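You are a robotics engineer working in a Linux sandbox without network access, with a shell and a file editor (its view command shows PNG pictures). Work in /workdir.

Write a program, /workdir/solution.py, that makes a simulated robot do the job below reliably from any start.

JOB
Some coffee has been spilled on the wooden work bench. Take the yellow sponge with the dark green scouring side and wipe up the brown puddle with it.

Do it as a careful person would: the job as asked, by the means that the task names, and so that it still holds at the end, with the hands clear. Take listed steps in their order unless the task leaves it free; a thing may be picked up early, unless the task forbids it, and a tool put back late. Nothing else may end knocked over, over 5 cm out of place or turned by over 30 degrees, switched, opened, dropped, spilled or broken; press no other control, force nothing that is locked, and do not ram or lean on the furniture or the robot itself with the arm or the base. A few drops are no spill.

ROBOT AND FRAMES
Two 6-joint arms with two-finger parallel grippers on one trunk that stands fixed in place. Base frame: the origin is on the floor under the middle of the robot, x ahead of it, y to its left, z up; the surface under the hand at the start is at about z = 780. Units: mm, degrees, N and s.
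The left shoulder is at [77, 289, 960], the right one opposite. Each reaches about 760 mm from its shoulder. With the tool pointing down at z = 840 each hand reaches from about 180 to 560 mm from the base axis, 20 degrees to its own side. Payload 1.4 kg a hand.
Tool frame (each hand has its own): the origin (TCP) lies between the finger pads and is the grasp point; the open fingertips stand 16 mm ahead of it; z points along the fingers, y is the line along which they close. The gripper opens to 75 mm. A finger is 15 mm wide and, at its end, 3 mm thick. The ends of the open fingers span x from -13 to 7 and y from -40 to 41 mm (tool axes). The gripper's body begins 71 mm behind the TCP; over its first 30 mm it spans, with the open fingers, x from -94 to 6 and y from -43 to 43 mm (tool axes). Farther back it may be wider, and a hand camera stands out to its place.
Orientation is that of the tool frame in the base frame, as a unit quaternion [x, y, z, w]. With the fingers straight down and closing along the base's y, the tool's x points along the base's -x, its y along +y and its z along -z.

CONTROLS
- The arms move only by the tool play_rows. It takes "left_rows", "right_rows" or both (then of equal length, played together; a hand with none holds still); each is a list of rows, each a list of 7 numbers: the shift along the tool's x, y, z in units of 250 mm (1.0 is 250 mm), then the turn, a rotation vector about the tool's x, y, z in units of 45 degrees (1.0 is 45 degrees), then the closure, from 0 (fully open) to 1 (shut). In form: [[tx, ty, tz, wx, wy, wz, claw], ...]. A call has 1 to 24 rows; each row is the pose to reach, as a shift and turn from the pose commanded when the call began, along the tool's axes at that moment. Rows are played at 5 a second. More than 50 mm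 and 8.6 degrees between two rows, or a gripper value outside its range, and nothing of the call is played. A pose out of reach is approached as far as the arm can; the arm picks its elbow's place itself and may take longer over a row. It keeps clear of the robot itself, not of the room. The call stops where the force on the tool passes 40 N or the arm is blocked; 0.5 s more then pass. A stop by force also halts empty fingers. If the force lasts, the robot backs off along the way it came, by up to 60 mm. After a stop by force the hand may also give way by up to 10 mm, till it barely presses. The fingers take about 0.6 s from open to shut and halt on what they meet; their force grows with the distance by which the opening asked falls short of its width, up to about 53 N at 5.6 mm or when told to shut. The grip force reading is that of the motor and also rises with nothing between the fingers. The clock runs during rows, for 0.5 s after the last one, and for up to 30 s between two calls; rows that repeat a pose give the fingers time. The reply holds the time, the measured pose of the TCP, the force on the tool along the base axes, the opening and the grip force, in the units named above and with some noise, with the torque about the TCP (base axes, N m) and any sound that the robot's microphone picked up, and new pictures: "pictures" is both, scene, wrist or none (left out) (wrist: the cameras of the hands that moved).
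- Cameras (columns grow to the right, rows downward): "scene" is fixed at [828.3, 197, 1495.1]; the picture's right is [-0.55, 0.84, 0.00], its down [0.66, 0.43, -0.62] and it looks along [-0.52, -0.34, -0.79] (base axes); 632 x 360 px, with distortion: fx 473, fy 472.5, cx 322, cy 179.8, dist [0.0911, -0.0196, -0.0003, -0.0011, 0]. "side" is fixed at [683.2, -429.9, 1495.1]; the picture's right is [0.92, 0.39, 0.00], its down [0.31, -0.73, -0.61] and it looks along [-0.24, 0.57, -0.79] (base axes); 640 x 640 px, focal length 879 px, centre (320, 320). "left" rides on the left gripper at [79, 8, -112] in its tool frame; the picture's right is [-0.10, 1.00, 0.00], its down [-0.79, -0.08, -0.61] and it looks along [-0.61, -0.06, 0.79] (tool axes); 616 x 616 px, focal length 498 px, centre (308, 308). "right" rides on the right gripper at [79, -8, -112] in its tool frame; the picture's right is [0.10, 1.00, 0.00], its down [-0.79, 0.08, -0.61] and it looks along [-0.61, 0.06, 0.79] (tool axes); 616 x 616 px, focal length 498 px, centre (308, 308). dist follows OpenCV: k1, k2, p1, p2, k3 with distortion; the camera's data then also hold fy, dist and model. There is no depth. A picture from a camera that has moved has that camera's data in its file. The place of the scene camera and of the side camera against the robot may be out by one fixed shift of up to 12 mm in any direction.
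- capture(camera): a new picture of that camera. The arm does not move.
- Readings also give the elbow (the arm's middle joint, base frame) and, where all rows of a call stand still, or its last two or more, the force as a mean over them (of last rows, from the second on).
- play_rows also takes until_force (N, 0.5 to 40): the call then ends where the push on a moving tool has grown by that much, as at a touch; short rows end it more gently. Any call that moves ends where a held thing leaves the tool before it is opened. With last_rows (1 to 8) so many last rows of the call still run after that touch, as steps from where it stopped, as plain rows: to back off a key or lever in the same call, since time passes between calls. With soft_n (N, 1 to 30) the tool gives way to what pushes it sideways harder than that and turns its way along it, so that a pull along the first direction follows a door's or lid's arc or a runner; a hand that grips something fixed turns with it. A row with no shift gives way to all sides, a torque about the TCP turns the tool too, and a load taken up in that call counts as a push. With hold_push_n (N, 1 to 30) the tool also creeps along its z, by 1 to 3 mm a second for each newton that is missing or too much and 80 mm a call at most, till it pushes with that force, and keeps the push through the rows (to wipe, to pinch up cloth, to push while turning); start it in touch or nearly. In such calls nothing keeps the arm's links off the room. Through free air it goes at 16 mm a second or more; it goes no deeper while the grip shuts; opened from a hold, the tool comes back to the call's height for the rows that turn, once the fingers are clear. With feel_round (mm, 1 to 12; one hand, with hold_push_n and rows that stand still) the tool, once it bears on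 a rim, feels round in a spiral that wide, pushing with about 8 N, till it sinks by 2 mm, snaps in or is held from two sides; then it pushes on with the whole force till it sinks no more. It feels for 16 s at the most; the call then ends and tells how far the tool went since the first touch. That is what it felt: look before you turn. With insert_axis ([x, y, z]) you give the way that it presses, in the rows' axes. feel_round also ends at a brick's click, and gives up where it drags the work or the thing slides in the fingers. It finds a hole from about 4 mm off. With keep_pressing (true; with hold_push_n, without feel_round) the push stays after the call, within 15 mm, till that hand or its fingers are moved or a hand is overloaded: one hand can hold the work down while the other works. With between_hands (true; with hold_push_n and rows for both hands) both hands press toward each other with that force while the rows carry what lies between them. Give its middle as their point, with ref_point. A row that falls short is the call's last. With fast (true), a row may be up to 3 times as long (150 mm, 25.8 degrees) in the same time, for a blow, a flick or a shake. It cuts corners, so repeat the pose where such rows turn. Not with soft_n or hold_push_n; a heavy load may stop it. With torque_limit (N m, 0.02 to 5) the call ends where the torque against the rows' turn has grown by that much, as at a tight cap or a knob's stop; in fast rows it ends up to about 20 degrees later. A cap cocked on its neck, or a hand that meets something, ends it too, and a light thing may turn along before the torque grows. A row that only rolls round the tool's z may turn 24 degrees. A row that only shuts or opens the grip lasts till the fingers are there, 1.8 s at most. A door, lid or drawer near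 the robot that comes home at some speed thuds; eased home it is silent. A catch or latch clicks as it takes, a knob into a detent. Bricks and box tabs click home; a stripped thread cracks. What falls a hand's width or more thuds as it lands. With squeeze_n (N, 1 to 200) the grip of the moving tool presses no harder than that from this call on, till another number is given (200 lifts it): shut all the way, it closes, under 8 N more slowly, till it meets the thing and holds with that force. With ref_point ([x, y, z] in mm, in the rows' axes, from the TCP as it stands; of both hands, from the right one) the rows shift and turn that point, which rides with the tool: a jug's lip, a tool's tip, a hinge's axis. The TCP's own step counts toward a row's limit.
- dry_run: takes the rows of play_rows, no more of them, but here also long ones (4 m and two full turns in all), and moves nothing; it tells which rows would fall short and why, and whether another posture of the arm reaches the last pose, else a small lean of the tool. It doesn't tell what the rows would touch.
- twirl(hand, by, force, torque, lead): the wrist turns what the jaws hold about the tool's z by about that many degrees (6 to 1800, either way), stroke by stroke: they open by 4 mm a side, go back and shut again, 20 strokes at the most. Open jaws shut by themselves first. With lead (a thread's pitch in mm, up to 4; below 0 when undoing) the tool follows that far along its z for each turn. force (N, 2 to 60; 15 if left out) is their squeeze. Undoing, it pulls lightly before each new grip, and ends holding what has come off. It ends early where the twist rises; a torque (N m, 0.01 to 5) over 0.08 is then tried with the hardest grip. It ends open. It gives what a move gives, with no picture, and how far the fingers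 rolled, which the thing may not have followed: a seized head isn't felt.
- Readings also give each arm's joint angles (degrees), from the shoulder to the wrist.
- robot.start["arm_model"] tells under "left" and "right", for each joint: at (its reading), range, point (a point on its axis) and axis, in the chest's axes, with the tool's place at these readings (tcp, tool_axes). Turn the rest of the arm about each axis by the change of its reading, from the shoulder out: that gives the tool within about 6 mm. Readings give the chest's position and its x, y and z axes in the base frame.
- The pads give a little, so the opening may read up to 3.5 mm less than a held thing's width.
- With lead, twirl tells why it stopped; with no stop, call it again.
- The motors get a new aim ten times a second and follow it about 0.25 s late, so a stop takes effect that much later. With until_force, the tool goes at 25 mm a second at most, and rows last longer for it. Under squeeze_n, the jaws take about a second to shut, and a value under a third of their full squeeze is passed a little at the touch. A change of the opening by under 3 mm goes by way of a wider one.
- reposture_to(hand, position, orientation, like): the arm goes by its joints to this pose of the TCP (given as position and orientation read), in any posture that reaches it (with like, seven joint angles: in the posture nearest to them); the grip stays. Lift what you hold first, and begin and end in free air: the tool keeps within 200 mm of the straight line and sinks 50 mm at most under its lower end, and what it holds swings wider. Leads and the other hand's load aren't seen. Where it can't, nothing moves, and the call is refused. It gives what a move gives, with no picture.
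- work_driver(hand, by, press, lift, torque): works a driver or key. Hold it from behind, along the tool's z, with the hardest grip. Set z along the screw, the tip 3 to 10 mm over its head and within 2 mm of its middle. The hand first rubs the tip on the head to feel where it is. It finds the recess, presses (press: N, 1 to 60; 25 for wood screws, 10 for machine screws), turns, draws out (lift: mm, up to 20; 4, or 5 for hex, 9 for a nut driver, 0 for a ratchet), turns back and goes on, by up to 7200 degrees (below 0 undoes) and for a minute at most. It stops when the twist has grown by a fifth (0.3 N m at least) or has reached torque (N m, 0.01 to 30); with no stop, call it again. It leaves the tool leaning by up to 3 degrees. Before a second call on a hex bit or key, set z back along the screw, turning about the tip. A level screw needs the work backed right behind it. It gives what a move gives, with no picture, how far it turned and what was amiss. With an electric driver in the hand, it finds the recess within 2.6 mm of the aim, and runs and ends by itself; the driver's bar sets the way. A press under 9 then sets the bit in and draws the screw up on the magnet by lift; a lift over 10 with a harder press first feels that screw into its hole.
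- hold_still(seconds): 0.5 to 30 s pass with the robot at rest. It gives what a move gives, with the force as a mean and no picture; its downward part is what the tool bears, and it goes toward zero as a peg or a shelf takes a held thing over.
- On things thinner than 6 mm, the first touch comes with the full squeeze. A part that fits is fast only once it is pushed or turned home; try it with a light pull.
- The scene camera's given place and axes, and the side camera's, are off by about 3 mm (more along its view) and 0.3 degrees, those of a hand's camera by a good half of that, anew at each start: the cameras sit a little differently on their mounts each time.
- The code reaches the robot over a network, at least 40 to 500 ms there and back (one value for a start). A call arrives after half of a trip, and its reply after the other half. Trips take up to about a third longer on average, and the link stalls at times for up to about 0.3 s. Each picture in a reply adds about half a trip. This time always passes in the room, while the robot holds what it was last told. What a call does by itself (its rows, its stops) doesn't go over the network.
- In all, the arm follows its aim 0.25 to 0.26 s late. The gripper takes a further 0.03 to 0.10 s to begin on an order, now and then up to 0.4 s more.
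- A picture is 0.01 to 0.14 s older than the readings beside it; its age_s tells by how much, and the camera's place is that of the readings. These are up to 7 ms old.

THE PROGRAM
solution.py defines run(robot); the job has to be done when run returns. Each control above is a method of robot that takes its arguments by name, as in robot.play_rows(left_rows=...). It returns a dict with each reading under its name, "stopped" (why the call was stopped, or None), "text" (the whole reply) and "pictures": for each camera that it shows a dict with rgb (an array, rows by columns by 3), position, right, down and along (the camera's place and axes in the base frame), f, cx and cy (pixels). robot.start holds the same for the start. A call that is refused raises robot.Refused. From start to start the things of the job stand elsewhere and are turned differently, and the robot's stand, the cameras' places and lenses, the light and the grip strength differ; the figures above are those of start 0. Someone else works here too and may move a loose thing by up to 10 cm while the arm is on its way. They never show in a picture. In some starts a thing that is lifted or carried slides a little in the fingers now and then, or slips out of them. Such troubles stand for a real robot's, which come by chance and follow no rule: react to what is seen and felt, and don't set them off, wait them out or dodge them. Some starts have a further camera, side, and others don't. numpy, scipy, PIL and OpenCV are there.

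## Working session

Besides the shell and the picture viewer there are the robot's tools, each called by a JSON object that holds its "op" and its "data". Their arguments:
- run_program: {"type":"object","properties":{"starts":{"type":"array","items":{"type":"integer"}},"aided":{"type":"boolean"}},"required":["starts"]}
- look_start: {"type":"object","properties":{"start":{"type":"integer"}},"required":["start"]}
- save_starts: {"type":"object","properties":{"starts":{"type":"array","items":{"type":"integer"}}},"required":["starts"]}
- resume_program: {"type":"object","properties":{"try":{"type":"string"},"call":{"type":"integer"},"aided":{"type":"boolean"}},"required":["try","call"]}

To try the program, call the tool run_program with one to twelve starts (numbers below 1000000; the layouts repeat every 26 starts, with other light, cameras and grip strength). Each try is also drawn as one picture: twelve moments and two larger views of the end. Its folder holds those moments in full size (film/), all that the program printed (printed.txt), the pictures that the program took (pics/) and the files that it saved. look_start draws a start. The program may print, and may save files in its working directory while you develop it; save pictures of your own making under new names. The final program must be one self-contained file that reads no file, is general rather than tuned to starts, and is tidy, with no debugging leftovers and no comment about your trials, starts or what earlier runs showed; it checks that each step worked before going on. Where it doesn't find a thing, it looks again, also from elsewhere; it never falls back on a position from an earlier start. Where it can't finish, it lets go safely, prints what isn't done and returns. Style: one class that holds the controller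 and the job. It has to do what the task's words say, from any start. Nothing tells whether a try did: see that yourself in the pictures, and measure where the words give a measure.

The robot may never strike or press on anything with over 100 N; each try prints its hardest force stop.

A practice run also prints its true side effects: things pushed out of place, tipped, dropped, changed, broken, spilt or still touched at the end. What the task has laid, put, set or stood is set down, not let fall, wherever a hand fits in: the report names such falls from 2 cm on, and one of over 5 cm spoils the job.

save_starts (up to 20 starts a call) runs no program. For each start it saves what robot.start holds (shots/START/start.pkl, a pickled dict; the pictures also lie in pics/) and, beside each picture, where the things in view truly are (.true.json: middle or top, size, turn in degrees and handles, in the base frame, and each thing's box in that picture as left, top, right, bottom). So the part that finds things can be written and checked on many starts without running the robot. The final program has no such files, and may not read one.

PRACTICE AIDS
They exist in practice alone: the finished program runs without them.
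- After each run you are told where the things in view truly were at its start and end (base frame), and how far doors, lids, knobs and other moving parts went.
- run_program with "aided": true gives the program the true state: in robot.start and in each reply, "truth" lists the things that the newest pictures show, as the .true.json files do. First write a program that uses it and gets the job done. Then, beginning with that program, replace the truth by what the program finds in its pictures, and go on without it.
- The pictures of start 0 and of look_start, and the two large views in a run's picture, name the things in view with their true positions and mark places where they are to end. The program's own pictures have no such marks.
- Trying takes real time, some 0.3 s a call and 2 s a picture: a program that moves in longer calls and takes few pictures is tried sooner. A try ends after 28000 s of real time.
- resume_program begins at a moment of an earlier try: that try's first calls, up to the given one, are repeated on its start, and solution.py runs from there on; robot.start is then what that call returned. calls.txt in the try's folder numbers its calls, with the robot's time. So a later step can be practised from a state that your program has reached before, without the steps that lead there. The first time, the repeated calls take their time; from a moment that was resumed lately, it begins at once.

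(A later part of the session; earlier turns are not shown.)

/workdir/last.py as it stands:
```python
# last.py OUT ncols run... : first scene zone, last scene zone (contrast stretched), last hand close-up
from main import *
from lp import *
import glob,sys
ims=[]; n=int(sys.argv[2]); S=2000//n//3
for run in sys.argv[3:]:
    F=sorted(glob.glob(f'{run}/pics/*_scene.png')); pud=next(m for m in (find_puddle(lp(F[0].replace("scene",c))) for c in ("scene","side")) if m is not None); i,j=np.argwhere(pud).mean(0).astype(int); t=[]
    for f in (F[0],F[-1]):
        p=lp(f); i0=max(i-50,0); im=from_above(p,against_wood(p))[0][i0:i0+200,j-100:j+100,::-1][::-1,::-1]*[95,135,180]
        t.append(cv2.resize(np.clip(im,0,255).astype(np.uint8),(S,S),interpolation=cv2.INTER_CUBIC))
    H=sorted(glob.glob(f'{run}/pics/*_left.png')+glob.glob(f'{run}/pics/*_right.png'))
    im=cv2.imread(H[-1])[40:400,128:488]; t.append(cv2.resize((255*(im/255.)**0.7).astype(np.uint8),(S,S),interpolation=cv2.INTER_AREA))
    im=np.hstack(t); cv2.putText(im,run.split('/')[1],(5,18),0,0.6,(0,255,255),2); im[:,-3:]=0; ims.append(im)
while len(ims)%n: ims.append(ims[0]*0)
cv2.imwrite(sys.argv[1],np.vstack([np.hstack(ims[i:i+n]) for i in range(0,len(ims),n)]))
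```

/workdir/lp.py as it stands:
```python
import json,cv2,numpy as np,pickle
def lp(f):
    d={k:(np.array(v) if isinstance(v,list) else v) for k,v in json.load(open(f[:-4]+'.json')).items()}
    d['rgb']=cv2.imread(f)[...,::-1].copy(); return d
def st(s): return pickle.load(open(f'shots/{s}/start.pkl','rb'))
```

View /workdir/pics/v8.png

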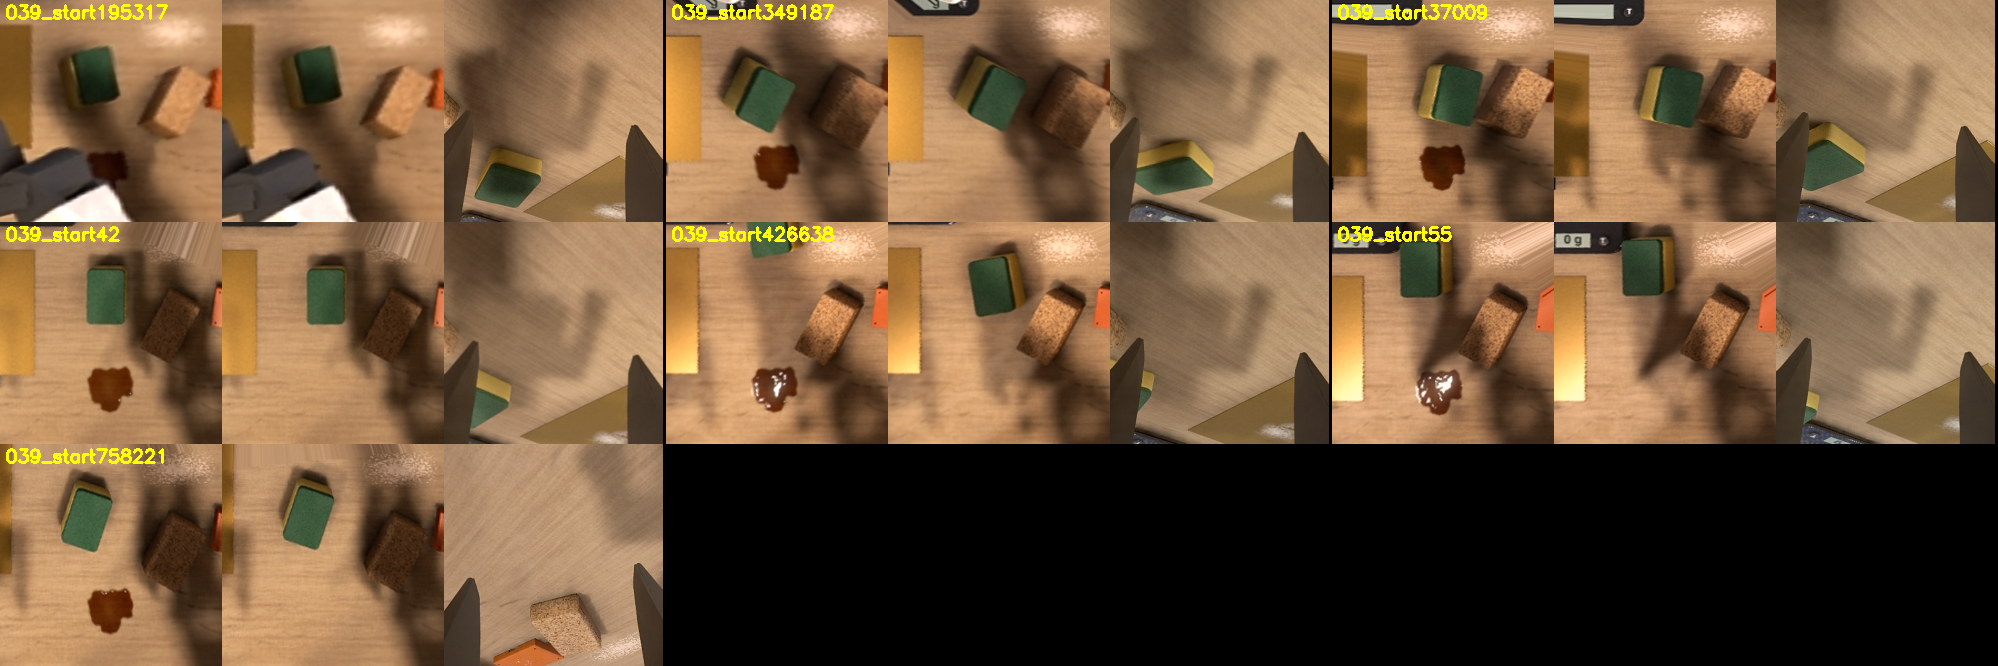

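{"op": "run_program", "data": {"starts": [548030,200127,148809,939113,443890,910124,800515,349534,384656,326889,122720,138204]}}

```text
start 548030: the program ran to its end; ended at 191 s after 121 calls; force stops 0; side effects: none; picture: runs/040_start548030/film.png
truly, at the start (base frame, mm): sponge middle [661.0, -44.0, 796.0]; sanding block middle [525.0, -105.0, 795.0], turned -28.0 degrees; printed cover middle [550.0, -230.0, 787.0], turned -98.0 degrees; build plate middle [574.0, 217.0, 783.0], turned -90.0 degrees; printed bracket middle [525.0, -355.0, 793.0], turned -75.0 degrees; resin gimbal plate middle [470.0, 437.0, 790.0], turned -70.0 degrees
truly, at the end (base frame, mm): sponge middle [589.0, -23.0, 796.0]; sanding block middle [525.0, -105.0, 795.0], turned -28.0 degrees; printed cover middle [550.0, -230.0, 787.0], turned -98.0 degrees; build plate middle [574.0, 217.0, 783.0], turned -90.0 degrees; printed bracket middle [525.0, -355.0, 793.0], turned -75.0 degrees; resin gimbal plate middle [470.0, 437.0, 790.0], turned -70.0 degrees
truly, parts that move: charger start button slides from 0 (shut) to 2 (open) mm: -0 at the start, -0 to -0 on the way, -0 at the end; charger mode dial turns from 0 (shut) to 180 (open) degrees: 0 at the start, 0 to 0 on the way, 0 at the end; bench scale tare button slides from 0 (shut) to 2 (open) mm: -0 at the start, -0 to -0 on the way, -0 at the end
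The coffee is wiped up.

start 200127: the program ran to its end; ended at 123 s after 92 calls; force stops 0; side effects: none; picture: runs/040_start200127/film.png
truly, at the start (base frame, mm): sponge middle [618.0, -50.0, 796.0]; sanding block middle [575.0, -205.0, 795.0], turned -28.0 degrees; build plate middle [598.0, 150.0, 783.0], turned -90.0 degrees; printed cover middle [600.0, -330.0, 787.0], turned -98.0 degrees; resin gimbal plate middle [494.0, 370.0, 790.0], turned -70.0 degrees; printed bracket middle [575.0, -455.0, 793.0], turned -75.0 degrees; box of nitrile gloves middle [624.0, 380.0, 813.0], turned -90.0 degrees
truly, at the end (base frame, mm): sponge middle [620.0, -47.0, 796.0]; sanding block middle [575.0, -205.0, 795.0], turned -28.0 degrees; build plate middle [598.0, 150.0, 783.0], turned -90.0 degrees; printed cover middle [600.0, -330.0, 787.0], turned -98.0 degrees; resin gimbal plate middle [494.0, 370.0, 790.0], turned -70.0 degrees; printed bracket middle [575.0, -455.0, 793.0], turned -75.0 degrees; box of nitrile gloves middle [624.0, 380.0, 813.0], turned -90.0 degrees
truly, parts that move: bench scale tare button slides from 0 (shut) to 2 (open) mm: -0 at the start, -0 to -0 on the way, -0 at the end; charger start button slides from 0 (shut) to 2 (open) mm: -0 at the start, -0 to -0 on the way, -0 at the end; charger mode dial turns from 0 (shut) to 180 (open) degrees: 0 at the start, 0 to 0 on the way, 0 at the end
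The coffee is wiped up.

start 148809: the program ran to its end; ended at 137 s after 92 calls; force stops 0; side effects: none; picture: runs/040_start148809/film.png
truly, at the start (base frame, mm): sponge middle [537.0, -42.0, 796.0]; sanding block middle [525.0, -155.0, 795.0], turned -28.0 degrees; printed cover middle [550.0, -280.0, 787.0], turned -98.0 degrees; build plate middle [490.0, 200.0, 783.0], turned -90.0 degrees; printed bracket middle [525.0, -405.0, 793.0], turned -75.0 degrees; resin gimbal plate middle [386.0, 420.0, 790.0], turned -70.0 degrees; bench scale tare button middle [680.0, 35.0, 799.0], slid to -0.0 (shut 0.0, open 2.0)
truly, at the end (base frame, mm): sponge middle [537.0, -40.0, 796.0]; sanding block middle [525.0, -155.0, 795.0], turned -28.0 degrees; printed cover middle [550.0, -280.0, 787.0], turned -98.0 degrees; build plate middle [490.0, 200.0, 783.0], turned -90.0 degrees; printed bracket middle [525.0, -405.0, 793.0], turned -75.0 degrees; resin gimbal plate middle [386.0, 420.0, 790.0], turned -70.0 degrees; bench scale tare button middle [680.0, 35.0, 799.0], slid to -0.0 (shut 0.0, open 2.0)
truly, parts that move: bench scale tare button slides from 0 (shut) to 2 (open) mm: -0 at the start, -0 to -0 on the way, -0 at the end
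The coffee is wiped up.

start 939113: the program ran to its end; ended at 207 s after 154 calls; force stops 0; side effects: none; picture: runs/040_start939113/film.png
truly, at the start (base frame, mm): sponge middle [675.0, -92.0, 796.0]; build plate middle [574.0, 165.0, 783.0], turned -90.0 degrees; sanding block middle [525.0, -155.0, 795.0], turned -28.0 degrees; resin gimbal plate middle [470.0, 385.0, 790.0], turned -70.0 degrees; printed cover middle [550.0, -280.0, 787.0], turned -98.0 degrees; printed bracket middle [525.0, -405.0, 793.0], turned -75.0 degrees; box of nitrile gloves middle [600.0, 395.0, 813.0], turned -90.0 degrees
truly, at the end (base frame, mm): sponge middle [622.0, -89.0, 796.0]; build plate middle [574.0, 165.0, 783.0], turned -90.0 degrees; sanding block middle [525.0, -155.0, 795.0], turned -28.0 degrees; resin gimbal plate middle [470.0, 385.0, 790.0], turned -70.0 degrees; printed cover middle [550.0, -280.0, 787.0], turned -98.0 degrees; printed bracket middle [525.0, -405.0, 793.0], turned -75.0 degrees; box of nitrile gloves middle [600.0, 395.0, 813.0], turned -90.0 degrees
truly, parts that move: charger start button slides from 0 (shut) to 2 (open) mm: -0 at the start, -0 to -0 on the way, -0 at the end; charger mode dial turns from 0 (shut) to 180 (open) degrees: 0 at the start, 0 to 0 on the way, 0 at the end; bench scale tare button slides from 0 (shut) to 2 (open) mm: -0 at the start, -0 to -0 on the way, -0 at the end
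The coffee is wiped up.

start 443890: the program ran to its end; ended at 140 s after 92 calls; force stops 0; side effects: none; picture: runs/040_start443890/film.png
truly, at the start (base frame, mm): sponge middle [524.0, -11.0, 796.0]; build plate middle [447.0, 150.0, 783.0], turned -90.0 degrees; sanding block middle [475.0, -205.0, 795.0], turned -28.0 degrees; resin gimbal plate middle [343.0, 370.0, 790.0], turned -70.0 degrees; printed cover middle [500.0, -330.0, 787.0], turned -98.0 degrees; box of nitrile gloves middle [473.0, 380.0, 813.0], turned -90.0 degrees; bench scale tare button middle [637.0, -15.0, 799.0], slid to -0.0 (shut 0.0, open 2.0); printed bracket middle [475.0, -455.0, 793.0], turned -75.0 degrees; glue stick middle [663.0, 215.0, 828.0], turned -90.0 degrees
truly, at the end (base frame, mm): sponge middle [528.0, -13.0, 796.0]; build plate middle [447.0, 150.0, 783.0], turned -90.0 degrees; sanding block middle [475.0, -205.0, 795.0], turned -28.0 degrees; resin gimbal plate middle [343.0, 370.0, 790.0], turned -70.0 degrees; printed cover middle [500.0, -330.0, 787.0], turned -98.0 degrees; box of nitrile gloves middle [473.0, 380.0, 813.0], turned -90.0 degrees; printed bracket middle [475.0, -455.0, 793.0], turned -75.0 degrees; bench scale tare button middle [637.0, -15.0, 799.0], slid to -0.0 (shut 0.0, open 2.0)
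truly, parts that move: bench scale tare button slides from 0 (shut) to 2 (open) mm: -0 at the start, -0 to -0 on the way, -0 at the end; charger start button slides from 0 (shut) to 2 (open) mm: -0 at the start, -0 to -0 on the way, -0 at the end; charger mode dial turns from 0 (shut) to 180 (open) degrees: 0 at the start, 0 to 0 on the way, 0 at the end
The coffee is wiped up.

start 910124: the program ran to its end; ended at 152 s after 99 calls; force stops 0; side effects: none; picture: runs/040_start910124/film.png
truly, at the start (base frame, mm): sponge middle [575.0, -62.0, 796.0]; sanding block middle [575.0, -205.0, 795.0], turned -28.0 degrees; build plate middle [624.0, 193.0, 783.0], turned -90.0 degrees; printed cover middle [600.0, -330.0, 787.0], turned -98.0 degrees; resin gimbal plate middle [520.0, 413.0, 790.0], turned -70.0 degrees; printed bracket middle [575.0, -455.0, 793.0], turned -75.0 degrees
truly, at the end (base frame, mm): sponge middle [578.0, -64.0, 796.0]; sanding block middle [575.0, -205.0, 795.0], turned -28.0 degrees; build plate middle [624.0, 193.0, 783.0], turned -90.0 degrees; printed cover middle [600.0, -330.0, 787.0], turned -98.0 degrees; resin gimbal plate middle [520.0, 413.0, 790.0], turned -70.0 degrees; printed bracket middle [575.0, -455.0, 793.0], turned -75.0 degrees
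truly, parts that move: bench scale tare button slides from 0 (shut) to 2 (open) mm: -0 at the start, -0 to -0 on the way, -0 at the end; charger start button slides from 0 (shut) to 2 (open) mm: -0 at the start, -0 to -0 on the way, -0 at the end; charger mode dial turns from 0 (shut) to 180 (open) degrees: 0 at the start, 0 to 0 on the way, 0 at the end
The coffee is wiped up.

start 800515: the program ran to its end; ended at 126 s after 98 calls; force stops 0; side effects: none; picture: runs/040_start800515/film.png
truly, at the start (base frame, mm): sponge middle [619.0, 28.0, 796.0]; sanding block middle [475.0, -105.0, 795.0], turned -28.0 degrees; printed cover middle [500.0, -230.0, 787.0], turned -98.0 degrees; build plate middle [524.0, 276.0, 783.0], turned -90.0 degrees; printed bracket middle [475.0, -355.0, 793.0], turned -75.0 degrees; resin gimbal plate middle [420.0, 496.0, 790.0], turned -70.0 degrees; printed bracket middle [560.0, -400.0, 793.0], turned -35.0 degrees; support offcut middle [460.0, -495.0, 784.0], turned 20.0 degrees
truly, at the end (base frame, mm): sponge middle [619.0, 27.0, 796.0]; sanding block middle [475.0, -105.0, 795.0], turned -28.0 degrees; printed cover middle [500.0, -230.0, 787.0], turned -98.0 degrees; build plate middle [524.0, 276.0, 783.0], turned -90.0 degrees; printed bracket middle [475.0, -355.0, 793.0], turned -75.0 degrees; printed bracket middle [560.0, -400.0, 793.0], turned -35.0 degrees; resin gimbal plate middle [420.0, 496.0, 790.0], turned -70.0 degrees; support offcut middle [460.0, -495.0, 784.0], turned 20.0 degrees
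truly, parts that move: bench scale tare button slides from 0 (shut) to 2 (open) mm: -0 at the start, -0 to -0 on the way, -0 at the end; charger start button slides from 0 (shut) to 2 (open) mm: -0 at the start, -0 to -0 on the way, -0 at the end; charger mode dial turns from 0 (shut) to 180 (open) degrees: 0 at the start, 0 to 0 on the way, 0 at the end
The coffee is wiped up.

start 349534: the program ran to its end; ended at 132 s after 89 calls; force stops 0; side effects: none; picture: runs/040_start349534/film.png
truly, at the start (base frame, mm): sponge middle [579.0, -45.0, 796.0]; sanding block middle [525.0, -155.0, 795.0], turned -28.0 degrees; printed cover middle [550.0, -280.0, 787.0], turned -98.0 degrees; printed bracket middle [525.0, -405.0, 793.0], turned -75.0 degrees; build plate middle [531.0, 200.0, 783.0], turned -90.0 degrees; printed bracket middle [610.0, -450.0, 793.0], turned -35.0 degrees; support offcut middle [510.0, -545.0, 784.0], turned 20.0 degrees
truly, at the end (base frame, mm): sponge middle [582.0, -48.0, 796.0]; sanding block middle [525.0, -155.0, 795.0], turned -28.0 degrees; printed cover middle [550.0, -280.0, 787.0], turned -98.0 degrees; printed bracket middle [525.0, -405.0, 793.0], turned -75.0 degrees; build plate middle [531.0, 200.0, 783.0], turned -90.0 degrees; printed bracket middle [610.0, -450.0, 793.0], turned -35.0 degrees; support offcut middle [510.0, -545.0, 784.0], turned 20.0 degrees
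truly, parts that move: bench scale tare button slides from 0 (shut) to 2 (open) mm: -0 at the start, -0 to -0 on the way, -0 at the end; charger start button slides from 0 (shut) to 2 (open) mm: -0 at the start, -0 to -0 on the way, -0 at the end; charger mode dial turns from 0 (shut) to 180 (open) degrees: 0 at the start, 0 to 0 on the way, 0 at the end
The coffee is wiped up.

start 384656: the program ran to its end; ended at 165 s after 97 calls; force stops 0; side effects: none; picture: runs/040_start384656/film.png
truly, at the start (base frame, mm): sponge middle [568.0, 26.0, 796.0]; build plate middle [507.0, 250.0, 783.0], turned -90.0 degrees; sanding block middle [525.0, -105.0, 795.0], turned -28.0 degrees; resin gimbal plate middle [403.0, 470.0, 790.0], turned -70.0 degrees; box of nitrile gloves middle [533.0, 480.0, 813.0], turned -90.0 degrees; printed cover middle [550.0, -230.0, 787.0], turned -98.0 degrees; bench scale tare button middle [697.0, 85.0, 799.0], slid to -0.0 (shut 0.0, open 2.0); glue stick middle [723.0, 315.0, 828.0], turned -90.0 degrees; printed bracket middle [525.0, -355.0, 793.0], turned -75.0 degrees
truly, at the end (base frame, mm): sponge middle [570.0, 24.0, 796.0]; build plate middle [507.0, 250.0, 783.0], turned -90.0 degrees; sanding block middle [525.0, -105.0, 795.0], turned -28.0 degrees; resin gimbal plate middle [403.0, 470.0, 790.0], turned -70.0 degrees; box of nitrile gloves middle [533.0, 480.0, 813.0], turned -90.0 degrees; printed cover middle [550.0, -230.0, 787.0], turned -98.0 degrees; bench scale tare button middle [697.0, 85.0, 799.0], slid to -0.0 (shut 0.0, open 2.0); glue stick middle [723.0, 315.0, 828.0], turned -90.0 degrees; printed bracket middle [525.0, -355.0, 793.0], turned -75.0 degrees
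truly, parts that move: bench scale tare button slides from 0 (shut) to 2 (open) mm: -0 at the start, -0 to -0 on the way, -0 at the end; charger start button slides from 0 (shut) to 2 (open) mm: -0 at the start, -0 to -0 on the way, -0 at the end; charger mode dial turns from 0 (shut) to 180 (open) degrees: 0 at the start, 0 to 0 on the way, 0 at the end
The coffee is wiped up.

start 326889: the program ran to its end; ended at 127 s after 88 calls; force stops 0; side effects: none; picture: runs/040_start326889/film.png
truly, at the start (base frame, mm): sponge middle [524.0, 47.0, 796.0]; sanding block middle [525.0, -155.0, 795.0], turned -28.0 degrees; build plate middle [574.0, 227.0, 783.0], turned -90.0 degrees; resin gimbal plate middle [470.0, 447.0, 790.0], turned -70.0 degrees; printed cover middle [550.0, -280.0, 787.0], turned -98.0 degrees
truly, at the end (base frame, mm): sponge middle [525.0, 46.0, 796.0]; sanding block middle [525.0, -155.0, 795.0], turned -28.0 degrees; build plate middle [574.0, 227.0, 783.0], turned -90.0 degrees; resin gimbal plate middle [470.0, 447.0, 790.0], turned -70.0 degrees; printed cover middle [550.0, -280.0, 787.0], turned -98.0 degrees
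truly, parts that move: bench scale tare button slides from 0 (shut) to 2 (open) mm: -0 at the start, -0 to -0 on the way, -0 at the end; charger start button slides from 0 (shut) to 2 (open) mm: -0 at the start, -0 to -0 on the way, -0 at the end; charger mode dial turns from 0 (shut) to 180 (open) degrees: 0 at the start, 0 to 0 on the way, 0 at the end
The coffee is wiped up.

start 122720: the program ran to its end; ended at 128 s after 94 calls; force stops 0; side effects: none; picture: runs/040_start122720/film.png
truly, at the start (base frame, mm): sponge middle [620.0, -22.0, 796.0]; resin gimbal plate middle [443.0, 420.0, 790.0], turned -70.0 degrees; sanding block middle [575.0, -155.0, 795.0], turned -28.0 degrees; box of nitrile gloves middle [573.0, 430.0, 813.0], turned -90.0 degrees; printed cover middle [600.0, -280.0, 787.0], turned -98.0 degrees; build plate middle [547.0, 200.0, 783.0], turned -90.0 degrees; printed bracket middle [575.0, -405.0, 793.0], turned -75.0 degrees
truly, at the end (base frame, mm): sponge middle [619.0, -25.0, 796.0]; resin gimbal plate middle [443.0, 420.0, 790.0], turned -70.0 degrees; sanding block middle [575.0, -155.0, 795.0], turned -28.0 degrees; box of nitrile gloves middle [573.0, 430.0, 813.0], turned -90.0 degrees; printed cover middle [600.0, -280.0, 787.0], turned -98.0 degrees; build plate middle [547.0, 200.0, 783.0], turned -90.0 degrees; printed bracket middle [575.0, -405.0, 793.0], turned -75.0 degrees
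truly, parts that move: bench scale tare button slides from 0 (shut) to 2 (open) mm: -0 at the start, -0 to -0 on the way, -0 at the end; charger start button slides from 0 (shut) to 2 (open) mm: -0 at the start, -0 to -0 on the way, -0 at the end; charger mode dial turns from 0 (shut) to 180 (open) degrees: 0 at the start, 0 to 0 on the way, 0 at the end
The coffee is wiped up.

start 138204: the program ran to its end; ended at 116 s after 88 calls; force stops 0; side effects: none; picture: runs/040_start138204/film.png
truly, at the start (base frame, mm): sponge middle [633.0, 23.0, 796.0]; sanding block middle [575.0, -105.0, 795.0], turned -28.0 degrees; printed cover middle [600.0, -230.0, 787.0], turned -98.0 degrees; printed bracket middle [575.0, -355.0, 793.0], turned -75.0 degrees; build plate middle [594.0, 250.0, 783.0], turned -90.0 degrees; resin gimbal plate middle [490.0, 470.0, 790.0], turned -70.0 degrees
truly, at the end (base frame, mm): sponge middle [633.0, 24.0, 796.0]; sanding block middle [575.0, -105.0, 795.0], turned -28.0 degrees; printed cover middle [600.0, -230.0, 787.0], turned -98.0 degrees; build plate middle [594.0, 250.0, 783.0], turned -90.0 degrees; printed bracket middle [575.0, -355.0, 793.0], turned -75.0 degrees; resin gimbal plate middle [490.0, 470.0, 790.0], turned -70.0 degrees
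truly, parts that move: bench scale tare button slides from 0 (shut) to 2 (open) mm: -0 at the start, -0 to -0 on the way, -0 at the end; charger start button slides from 0 (shut) to 2 (open) mm: -0 at the start, -0 to -0 on the way, -0 at the end; charger mode dial turns from 0 (shut) to 180 (open) degrees: 0 at the start, 0 to 0 on the way, 0 at the end
The coffee is wiped up.
```

```bash
cd /workdir; cat > seq.py <<'EOF'
import sys,re
for r in sys.argv[1:]:
    print(r[5:],re.sub(r'\.{12,}',lambda m:f'[{len(m[0])}]',''.join({'capture':'C','play_rows':'.','hold_still':'H'}[l.split()[-1]] for l in open(r+'/calls.txt') if l.strip())))
EOF
N=$(ls runs | tail -1 | cut -c1-3); python last.py pics/v9.png 3 runs/${N}_*; python seq.py runs/${N}_*
```

```text
040_start122720 CC..C..CC..C..C.C..C[57]CC...C..C..C..CCC
040_start138204 CC..C..CC..C..C.C..C[51]CC..C...C..C..CCC
040_start148809 CC..C..CC..C..C.C..C[56]CC..C..C..C..CCC
040_start200127 CC..C..CC..C..C.C.C.C..C[51]CC...C..C..C..CCC
040_start326889 CC..C..CC..C..C.C..C[52]CC..C..C..C..CCC
040_start349534 CC..C..CC..C..C.C..C[52]CC...C..C..C..CCC
040_start384656 CC..C..CC..C..C.C...C[59]CC...C..C..C..CCC
040_start443890 CC..C..CC..C..C.C..C[56]CC..C..C..C..CCC
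040_start548030 CC..C..CC..C..C.C..C..C..C..C..C.....CC..C..CC..C.C...C[49]CC...C..C..C..CCC
040_start800515 CC..C..CC..C..C.C..C[61]CC...C..C..C..CCC
040_start910124 CC..C..CC..C..C.C.C.C..C[59]CC..C..C..C..CCC
040_start939113 CC..C..CC..C..C.C..C..C.C..C.....CC..C..CC..C.C..C..C..C..C.....CC..C..CC..C.C..C[56]CC...C..C..C..CCC
```

View /workdir/pics/v9.png

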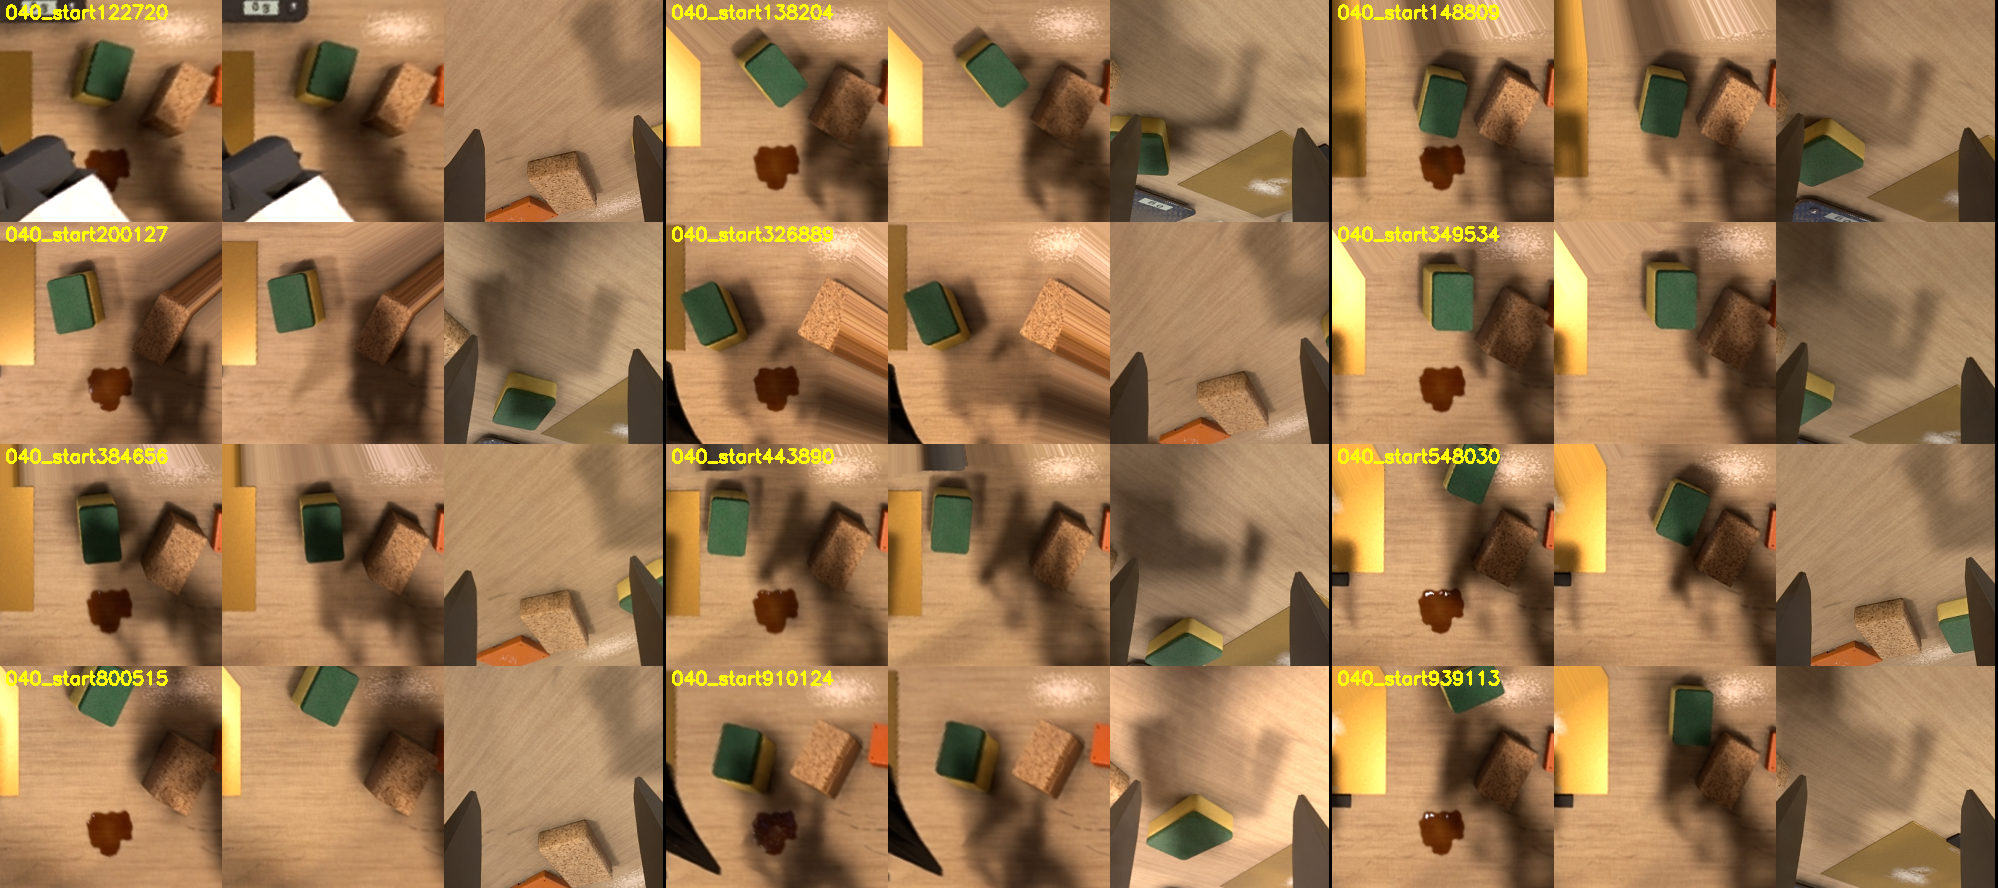

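```bash
cd /workdir && cmp main.py solution.py && wc solution.py && cat solution.py | head -400
```

```text
  863  4749 39940 solution.py
"""Take the sponge, wipe up the coffee puddle with it and lay it down again.

The fixed cameras map the bench. The arm's readings are off by several degrees, so the hand camera
measures the sponge's green pad, which is known to lie level, and that corrects the readings.
Lengths are in mm and angles in degrees, in the base frame unless stated otherwise.
"""
from collections import namedtuple
from contextlib import suppress

import cv2
import numpy as np
from scipy import ndimage
from scipy.optimize import least_squares
from scipy.spatial.transform import Rotation

Pose = namedtuple("Pose", "p R")        # position and axes
Place = namedtuple("Place", "xy yaw")   # middle of the sponge and heading of its long side
Grip = namedtuple("Grip", "turn lean back")   # the tool's heading against the sponge, its lean, its offset

# The robot
SIDE = {"left": 1, "right": -1}
OTHER = {"left": "right", "right": "left"}
ARM_BASE = {hand: np.array([60.0, 300.0 * side, 960.0]) for hand, side in SIDE.items()}
SHOULDER_LINK, UPPER_ARM, FOREARM, WRIST_LINK = 20.0, 264.0, 252.2, 74.0
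WRIST_ZERO, WRIST_RANGE, ROLL_RANGE = 76.2, 88.0, 118.0
MIN_STRETCH, MAX_STRETCH = 120.0, 510.0
TRUNK_FRONT = 200.0
FULL_GAP = 75.0
WRIST = np.array([-44.0, 0.0, -166.3])   # this and the next three are in the tool frame
CAMERA = np.array([79.0, 0.0, -112.0])
VIEW_POINT = np.array([-46.0, 0.0, 140.0])
FINGER_EDGES = np.array([[[-5.3, 37.5, 14.3], [-15.3, 37.5, 3.1]],
                         [[7.5, 39.5, 13.2], [4.2, 45.3, -3.5]]])

# The bench and the sponge
UP = np.array([0.0, 0.0, 1.0])
LEVEL = 1 - UP
BENCH_Z = 780.0
CELL = 2.0
MAP = np.dstack(np.meshgrid(np.arange(220, 850, CELL), np.arange(-450, 450, CELL), [BENCH_Z], indexing="ij"))
SPONGE = np.array([94.8, 64.1, 32.0])
PAD_Z = BENCH_Z + SPONGE[2]
PAD_THICKNESS, PAD_CORNER, PAD_BEVEL = 6.6, 8.4, 1.6

# The job; heights are those of the TCP over the pad of the lying sponge
HOVER, CARRY, SKIM, GRASP = 32.0, 40.0, 0.0, -7.0
PRESS, SET_DOWN, WIPE = -9.0, -13.0, -16.0   # aimed below the touch, so that the soft arm bears down lightly
HOLD_GAP, PRESS_GAP, LOST_GAP, EMPTY_GAP = 52.0, 44.0, 28.0, 4.0
SQUEEZES, MAX_PUSH = (6.0, 7.5, 9.0, 11.0, 14.0), 7.5   # N
WIPE_MARGIN, STROKE, PASSES = 12.0, 55.0, 3
VIEW_SHIFTS = np.array([[0.0, 0.0, 0.0], [-15.0, 20.0, 10.0], [-15.0, -20.0, 10.0]])
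TAKE_TRIES, ROUNDS = 12, 6


# ---------------------------------------------------------------- geometry

def turn(axis, degrees):
    """Rotation matrices about one axis, for one angle or an array of them."""
    matrices = Rotation.from_euler(axis, np.reshape(degrees, (-1, 1)), degrees=True).as_matrix()
    return matrices.reshape(np.shape(degrees) + (3, 3))


def tool_axes(yaw, lean):
    """The fingers point down, tipped forward by lean toward the heading yaw."""
    return turn("z", yaw) @ turn("y", 180 - np.asarray(lean))


def bearing(vector):
    return np.degrees(np.arctan2(vector[..., 1], vector[..., 0]))


def wrap(angle, period=360):
    return (angle + period / 2) % period - period / 2


def at_height(xy, z):
    return np.insert(np.asarray(xy, float), 2, z, axis=-1)


def combinations(*choices):
    """One flat array for each list of choices, which together run through all combinations."""
    return [values.ravel() for values in np.meshgrid(*choices)]


def top_of(place):
    return Pose(at_height(place.xy, PAD_Z), turn("z", place.yaw))


def place_of(top):
    return Place(top.p[:2], bearing(top.R[:, 0]))


def agree(place, other, distance, angle):
    return np.linalg.norm(place.xy - other.xy) < distance and abs(wrap(place.yaw - other.yaw, 180)) < angle


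def tool_pose(place, grip, height):
    """The tool's pose for a grip on the sponge at a place."""
    yaw = place.yaw + grip.turn
    offset = turn("z", yaw)[..., 0] * np.expand_dims(grip.back, -1)
    return Pose(at_height(place.xy, PAD_Z + height) - offset, tool_axes(yaw, grip.lean))


def between(place, goal, share):
    return Place(place.xy + share * (goal.xy - place.xy), place.yaw + share * (goal.yaw - place.yaw))


def stopover(place, goal):
    """The place between turning and sliding to goal, and how far sideways the slide runs.

    Pulled sideways the sponge tips, so it is turned first or last, whichever slides it more lengthwise.
    """
    before, after = (np.abs(wrap(end.yaw - bearing(goal.xy - place.xy), 180)) for end in (place, goal))
    turn_first = after < before
    return (Place(np.where(turn_first[..., None], place.xy, goal.xy), np.where(turn_first, goal.yaw, place.yaw)),
            np.minimum(before, after))


def line(start, end, step):
    """Poses from start to end, close enough together to be played as rows."""
    spin = Rotation.from_matrix(start.R.T @ end.R).as_rotvec()
    count = int(max(np.linalg.norm(end.p - start.p) / step, np.degrees(np.linalg.norm(spin)) / min(7, step / 2))) + 1
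    return [Pose(start.p + t * (end.p - start.p), start.R @ Rotation.from_rotvec(t * spin).as_matrix())
            for t in np.arange(1, count + 1) / count]


def arm_plane(hand, pose):
    """Axes whose x points from the arm's base toward its wrist."""
    return turn("z", bearing(pose.p + pose.R @ WRIST - ARM_BASE[hand]))


def arm_slack(hand, pose):
    """Room left to the nearest limit of the arm (mm or degrees); below zero the pose is out of reach."""
    wrist = pose.p + pose.R @ WRIST - ARM_BASE[hand]
    axes = arm_plane(hand, pose).swapaxes(-1, -2) @ pose.R
    pitch = np.arctan2(axes[..., 0, 2], -axes[..., 2, 2])
    out = np.hypot(wrist[..., 0], wrist[..., 1]) - SHOULDER_LINK - WRIST_LINK * np.sin(pitch)
    up = wrist[..., 2] + WRIST_LINK * np.cos(pitch)
    stretch = np.hypot(out, up)
    droop = np.arccos(np.clip((FOREARM ** 2 + stretch ** 2 - UPPER_ARM ** 2) / (2 * FOREARM * stretch), -1, 1))
    bend = WRIST_ZERO + np.degrees(np.arctan2(up, out) - droop - pitch)
    roll = np.arccos(np.clip(-axes[..., 0, 0] * np.cos(pitch) - axes[..., 2, 0] * np.sin(pitch), -1, 1))
    return np.min([MAX_STRETCH - stretch, stretch - MIN_STRETCH, WRIST_RANGE - np.abs(bend),
                   ROLL_RANGE - np.degrees(roll), (pose.p + pose.R @ CAMERA)[..., 0] - TRUNK_FRONT], axis=0)


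# ---------------------------------------------------------------- pictures

def project(picture, points):
    """The pixels at which points appear."""
    rays = points - picture["position"]
    depth = np.maximum(rays @ picture["along"], 1.0)
    x = np.clip(rays @ picture["right"] / depth, -1.2, 1.2)
    y = np.clip(rays @ picture["down"] / depth, -1.2, 1.2)
    k1, k2, p1, p2, k3 = picture.get("dist", np.zeros(5))
    r2 = np.minimum(x * x + y * y, 1.2)
    gain = 1 + r2 * (k1 + r2 * (k2 + r2 * k3))
    u = x * gain + 2 * p1 * x * y + p2 * (r2 + 2 * x * x)
    v = y * gain + 2 * p2 * x * y + p1 * (r2 + 2 * y * y)
    return np.stack([picture["f"] * u + picture["cx"],
                     picture.get("fy", picture["f"]) * v + picture["cy"]], -1) - 0.5


def cast(picture, pixels, z):
    """The points at height z that pixels show."""
    lens = np.array([[picture["f"], 0, picture["cx"]], [0, picture.get("fy", picture["f"]), picture["cy"]], [0, 0, 1]])
    flat = cv2.undistortPoints(pixels[:, None] + 0.5, lens, np.array(picture.get("dist", np.zeros(5)), float))[:, 0]
    rays = flat @ np.array([picture["right"], picture["down"]]) + picture["along"]
    return picture["position"] + rays * (z - picture["position"][2]) / np.minimum(rays[:, 2:], -1e-3)


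def inside(picture, pixels, border):
    rows, columns = picture["rgb"].shape[:2]
    return np.all((pixels >= border) & (pixels <= np.array([columns, rows]) - 1 - border), -1)


def blur(image, sigma):
    return cv2.GaussianBlur(image, (0, 0), sigma)


def against_wood(picture):
    """The colours as multiples of the bench's own, which takes out exposure and colour cast."""
    pixels = project(picture, MAP[::3, ::3])
    u, v = pixels[inside(picture, pixels, 0)].astype(int).T
    rgb = picture["rgb"].astype(np.float32) + 1
    samples = rgb[v, u]
    red, yellow = np.log(samples[:, :2] / samples[:, 1:]).T
    wood = samples[(red > 0.05) & (red < 0.75) & (yellow > 0.15) & (yellow < 0.8) & (samples[:, 0] > 70)]
    return rgb / (np.median(wood, 0) if len(wood) > 30 else np.float32([160, 115, 75]))


# ---------------------------------------------------------------- the sponge in a picture

def pad_model():
    """Points on the rounded rim of the scouring pad, about the middle of its top."""
    points = []
    for inset, depth in ((0, PAD_THICKNESS), (0, PAD_BEVEL), (0.3 * PAD_BEVEL, 0.3 * PAD_BEVEL), (PAD_BEVEL, 0)):
        for quarter, signs in enumerate(((1, 1), (-1, 1), (-1, -1), (1, -1))):
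            for angle in np.radians(np.linspace(0, 90, 5) + 90 * quarter):
                arc = (PAD_CORNER - inset) * np.array([np.cos(angle), np.sin(angle)])
                points.append([*((SPONGE[:2] / 2 - PAD_CORNER) * signs + arc), -depth])
    return np.array(points)


PAD = pad_model()


def pad_outline(picture):
    """Subpixel points on the edge of the largest green patch, or None."""
    colours = against_wood(picture)
    r, g, b = cv2.split(blur(colours, 1.0))
    greenness = (g - r) / (g + r + 0.02) + 0.25 * (g - b) / (g + b + 0.02)
    green = ndimage.binary_opening((greenness > 0.19) & (g > 0.75 * b), np.ones((3, 3)))
    contours, _ = cv2.findContours(green.astype(np.uint8), cv2.RETR_EXTERNAL, cv2.CHAIN_APPROX_NONE)
    contour = max(contours, key=cv2.contourArea, default=None)
    if contour is None or cv2.contourArea(contour) < 120:
        return None
    edge = ndimage.gaussian_filter1d(contour[:, 0].astype(float), 2, axis=0, mode="wrap")
    normal = (np.roll(edge, -4, 0) - np.roll(edge, 4, 0))[:, ::-1] * [-1, 1]
    normal /= np.linalg.norm(normal, axis=1, keepdims=True) + 1e-9
    probes = edge[:, None] + normal[:, None] * np.arange(-4, 4.1, 0.5)[:, None]
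    redness = blur(colours[..., 0] - 0.6 * colours[..., 1], 0.8)
    profile = ndimage.map_coordinates(redness, [probes[..., 1], probes[..., 0]], order=1, mode="nearest")
    inner = profile[:, :2].mean(1, keepdims=True)
    rise = profile[:, -2:].mean(1, keepdims=True) - inner
    beyond = np.clip((profile - inner) / np.maximum(rise, 1e-3), 0, 1).mean(1, keepdims=True)
    edge = (edge + normal * (0.5 - beyond) * 8.5)[inside(picture, edge, 5) & (rise[:, 0] > 0.03)]
    return edge[::max(1, len(edge) // 150)] if len(edge) > 25 else None


def hull(points):
    return points[cv2.convexHull(points.astype(np.float32), returnPoints=False)[:, 0]]


def hull_area(points):
    return cv2.contourArea(hull(points).astype(np.float32))


def outside_pad(picture, top, pixels):
    """How far each pixel lies outside the outline that a pad with this top would have."""
    corners = hull(project(picture, PAD @ top.R.T + top.p))
    normal = (np.roll(corners, -1, 0) - corners)[:, ::-1] * [1, -1]
    normal /= np.linalg.norm(normal, axis=1, keepdims=True) + 1e-12
    return (pixels @ normal.T - (corners * normal).sum(1)).max(1)


def fit_level(picture):
    """The place of the lying sponge, or None unless most of its pad is seen and fits."""
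    edge = pad_outline(picture)
    if edge is None:
        return None
    middle = cast(picture, edge, PAD_Z).mean(0)[:2]
    fit = min((least_squares(lambda v: outside_pad(picture, top_of(Place(v[:2], v[2])), edge),
                             [*middle, yaw], loss="cauchy", max_nfev=40) for yaw in (-60, 1, 60)),
              key=lambda result: result.cost)
    place = Place(fit.x[:2], wrap(fit.x[2], 180))
    top = top_of(place)
    seen, whole = hull_area(edge), hull_area(project(picture, PAD @ top.R.T + top.p))
    fitting = np.mean(np.abs(fit.fun) < 0.035 * np.sqrt(whole))
    return place if fitting * min(seen, whole) > 0.5 * max(seen, whole) else None


def fit_free(picture, guess, tolerance):
    """The pose of the pad's top in a close picture, or None unless most of its edge fits within tolerance (px)."""
    edge = pad_outline(picture)
    if edge is None:
        return None

    def top(v):
        return Pose(guess.p + v[:3], Rotation.from_euler("zxy", v[3:], degrees=True).as_matrix() @ guess.R)

    def misfit(v, level):
        return np.r_[outside_pad(picture, top(v), edge), level * v[4:]]

    fit = least_squares(misfit, np.zeros(6), args=(10,), max_nfev=30)
    fit = least_squares(misfit, fit.x, args=(0.1,), loss="cauchy", f_scale=tolerance, max_nfev=40)
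    return top(fit.x) if np.mean(np.abs(fit.fun) < tolerance) > 0.65 else None


# ---------------------------------------------------------------- maps of the bench

def from_above(picture, image):
    """An image laid onto the cells of MAP, and the mask of the cells that it covers."""
    pixels = project(picture, MAP).astype(np.float32)
    return cv2.remap(image, pixels, None, cv2.INTER_LINEAR, borderMode=cv2.BORDER_REPLICATE), inside(picture, pixels, 2)


def grown(mask, by):
    return ndimage.distance_transform_edt(~mask) * CELL <= by if mask.any() else mask


def patches(mask, least_area):
    labels, _ = ndimage.label(mask)
    return [labels == k for k in np.flatnonzero(np.bincount(labels.ravel()) * CELL ** 2 >= least_area) if k]


def bench_colours(picture):
    """Per cell: brightness, and how much redder and yellower it is than wood in like shade; NaN if unseen."""
    logs, seen = from_above(picture, np.log(blur(against_wood(picture), 0.8) + 0.03))
    r, g, b = np.where(seen, np.moveaxis(blur(logs, 0.8), 2, 0), np.nan)
    shade = np.minimum(r, 0)
    return g, r - g + 0.15 * shade, g - b + 0.2 * shade


def wood_coloured(red, yellow):
    return (np.abs(red) < 0.17) & (np.abs(yellow) < 0.25)


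def puddle_shaped(patch):
    _, (length, width), _ = cv2.minAreaRect(np.argwhere(patch).astype(np.float32))
    return min(length, width) * CELL > 40 and patch.sum() < 0.81 * (length + 1) * (width + 1)


def find_puddle(picture, spot=None):
    """The mask of the brownest patch that is dark, ragged, well in view and ringed by wood, or None.

    If the mask of a spot is given, only patches that meet it count.
    """
    light, red, yellow = bench_colours(picture)
    rays = picture["position"] - MAP
    poorly_seen = grown(np.isnan(light), 4) | (rays[..., 2] < 0.4 * np.linalg.norm(rays, axis=2))
    wood = wood_coloured(red, yellow)
    found = []
    for patch in patches(ndimage.binary_closing(red > 0.2, iterations=2), 1800):
        if poorly_seen[patch].any() or (spot is not None and not spot[patch].any()):
            continue
        on_wood = wood[grown(patch, 16) & ~grown(patch, 6)].mean() > 0.65
        if puddle_shaped(patch) and on_wood and np.median(light[patch]) < -0.65 and np.median(red[patch]) > 0.26:
            found.append(ndimage.binary_fill_holes(patch))
    return max(found, key=lambda patch: np.median(red[patch] + 0.3 * yellow[patch]), default=None)


def find_traces(picture, puddle):
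    """The mask of the coffee that is left where the puddle was, or None if that spot is hidden."""
    _, red, _ = bench_colours(picture)
    near, around = grown(puddle, 10), grown(puddle, 25)
    traces = np.zeros_like(puddle)
    for patch in patches(red > 0.06, 30) + patches(red > 0.15, 30):
        if near[patch].mean() > 0.5 and around[patch].all() and red[patch].max() > 0.1:
            traces |= patch
    return traces if traces.any() or np.mean(red[puddle] > -0.2) > 0.9 else None


def find_bare_wood(picture, sponge):
    """The mask of the cells that show plain wood, or only the sponge at its place."""
    _, red, yellow = bench_colours(picture)
    grey, seen = from_above(picture, blur(np.log(against_wood(picture)[..., :2].mean(2) + 0.15), 0.6))
    rough = blur(np.abs(blur(grey, 0.5) - blur(grey, 1.5)), 2.5)
    wood = wood_coloured(red, yellow)
    bare = wood & (rough < 2.5 * np.percentile(rough[wood], 35))
    things = patches(blur(bare.astype(np.float32), 2.5) < 0.5, 1200)
    top = top_of(sponge)
    body = np.r_[PAD, PAD * LEVEL - SPONGE * UP] @ top.R.T + top.p
    outline = np.zeros(picture["rgb"].shape[:2], np.uint8)
    cv2.fillConvexPoly(outline, hull(project(picture, body)).round().astype(np.int32), 1)
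    return ~np.any(things, axis=0) | grown((from_above(picture, outline)[0] > 0) & seen, 12)


def clutter_under(clutter, place):
    """The share of the sponge's footprint that meets the clutter, for one place or an array of them."""
    footprint = np.c_[tuple(combinations(np.linspace(-0.5, 0.5, 7), np.linspace(-0.5, 0.5, 5)))] * SPONGE[:2]
    points = footprint @ turn("z", -place.yaw)[..., :2, :2] + place.xy[..., None, :]
    cells = np.moveaxis((points - MAP[0, 0, :2]) / CELL, -1, 0)
    return ndimage.map_coordinates(clutter, cells, order=0, cval=1.0).mean(-1)


class Wiper:
    """Controls the arms and does the job."""

    def __init__(self, robot):
        self.robot = robot
        self.now = robot.start
        self.rest = {hand: self.read(hand) for hand in SIDE}
        self.aim = dict(self.rest)
        self.gap = dict.fromkeys(SIDE, FULL_GAP)
        self.shift = {hand: np.zeros(3) for hand in SIDE}
        self.twist = {hand: np.eye(3) for hand in SIDE}
        self.mount = {hand: self.find_mount(hand) for hand in SIDE}
        self.hand = "right"
        self.puddle = self.clutter = self.home = self.grip = None
        self.traces = np.zeros(MAP.shape[:2], bool)
        self.confirmed = False
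        self.wipes = self.stops = 0

    # ------------------------------------------------------------ where the hands truly are

    def read(self, hand):
        return Pose(np.array(self.now[hand + "_position"], float),
                    Rotation.from_quat(self.now[hand + "_orientation"]).as_matrix())

    def find_mount(self, hand):
        """How far the hand's camera sits off its stated place, judged by where it sees the open fingers."""
        picture, tool = self.now["pictures"][hand], self.read(hand)
        shade = blur(np.log(picture["rgb"][..., 0].astype(np.float32) + 8), 1.2)
        steps = np.arange(-6, 6.1, 0.25)
        shifts = np.c_[tuple(combinations(steps, steps))] @ np.array([picture["right"], picture["down"]])
        contrast = 0
        for start, end in np.r_[FINGER_EDGES, FINGER_EDGES * [1, -1, 1]]:
            u, v = project(picture, np.linspace(start, end, 14) @ tool.R.T + tool.p - shifts[:, None]).T
            left, right = (ndimage.map_coordinates(shade, [v, u + du], order=1) for du in (-1.5, 1.5))
```

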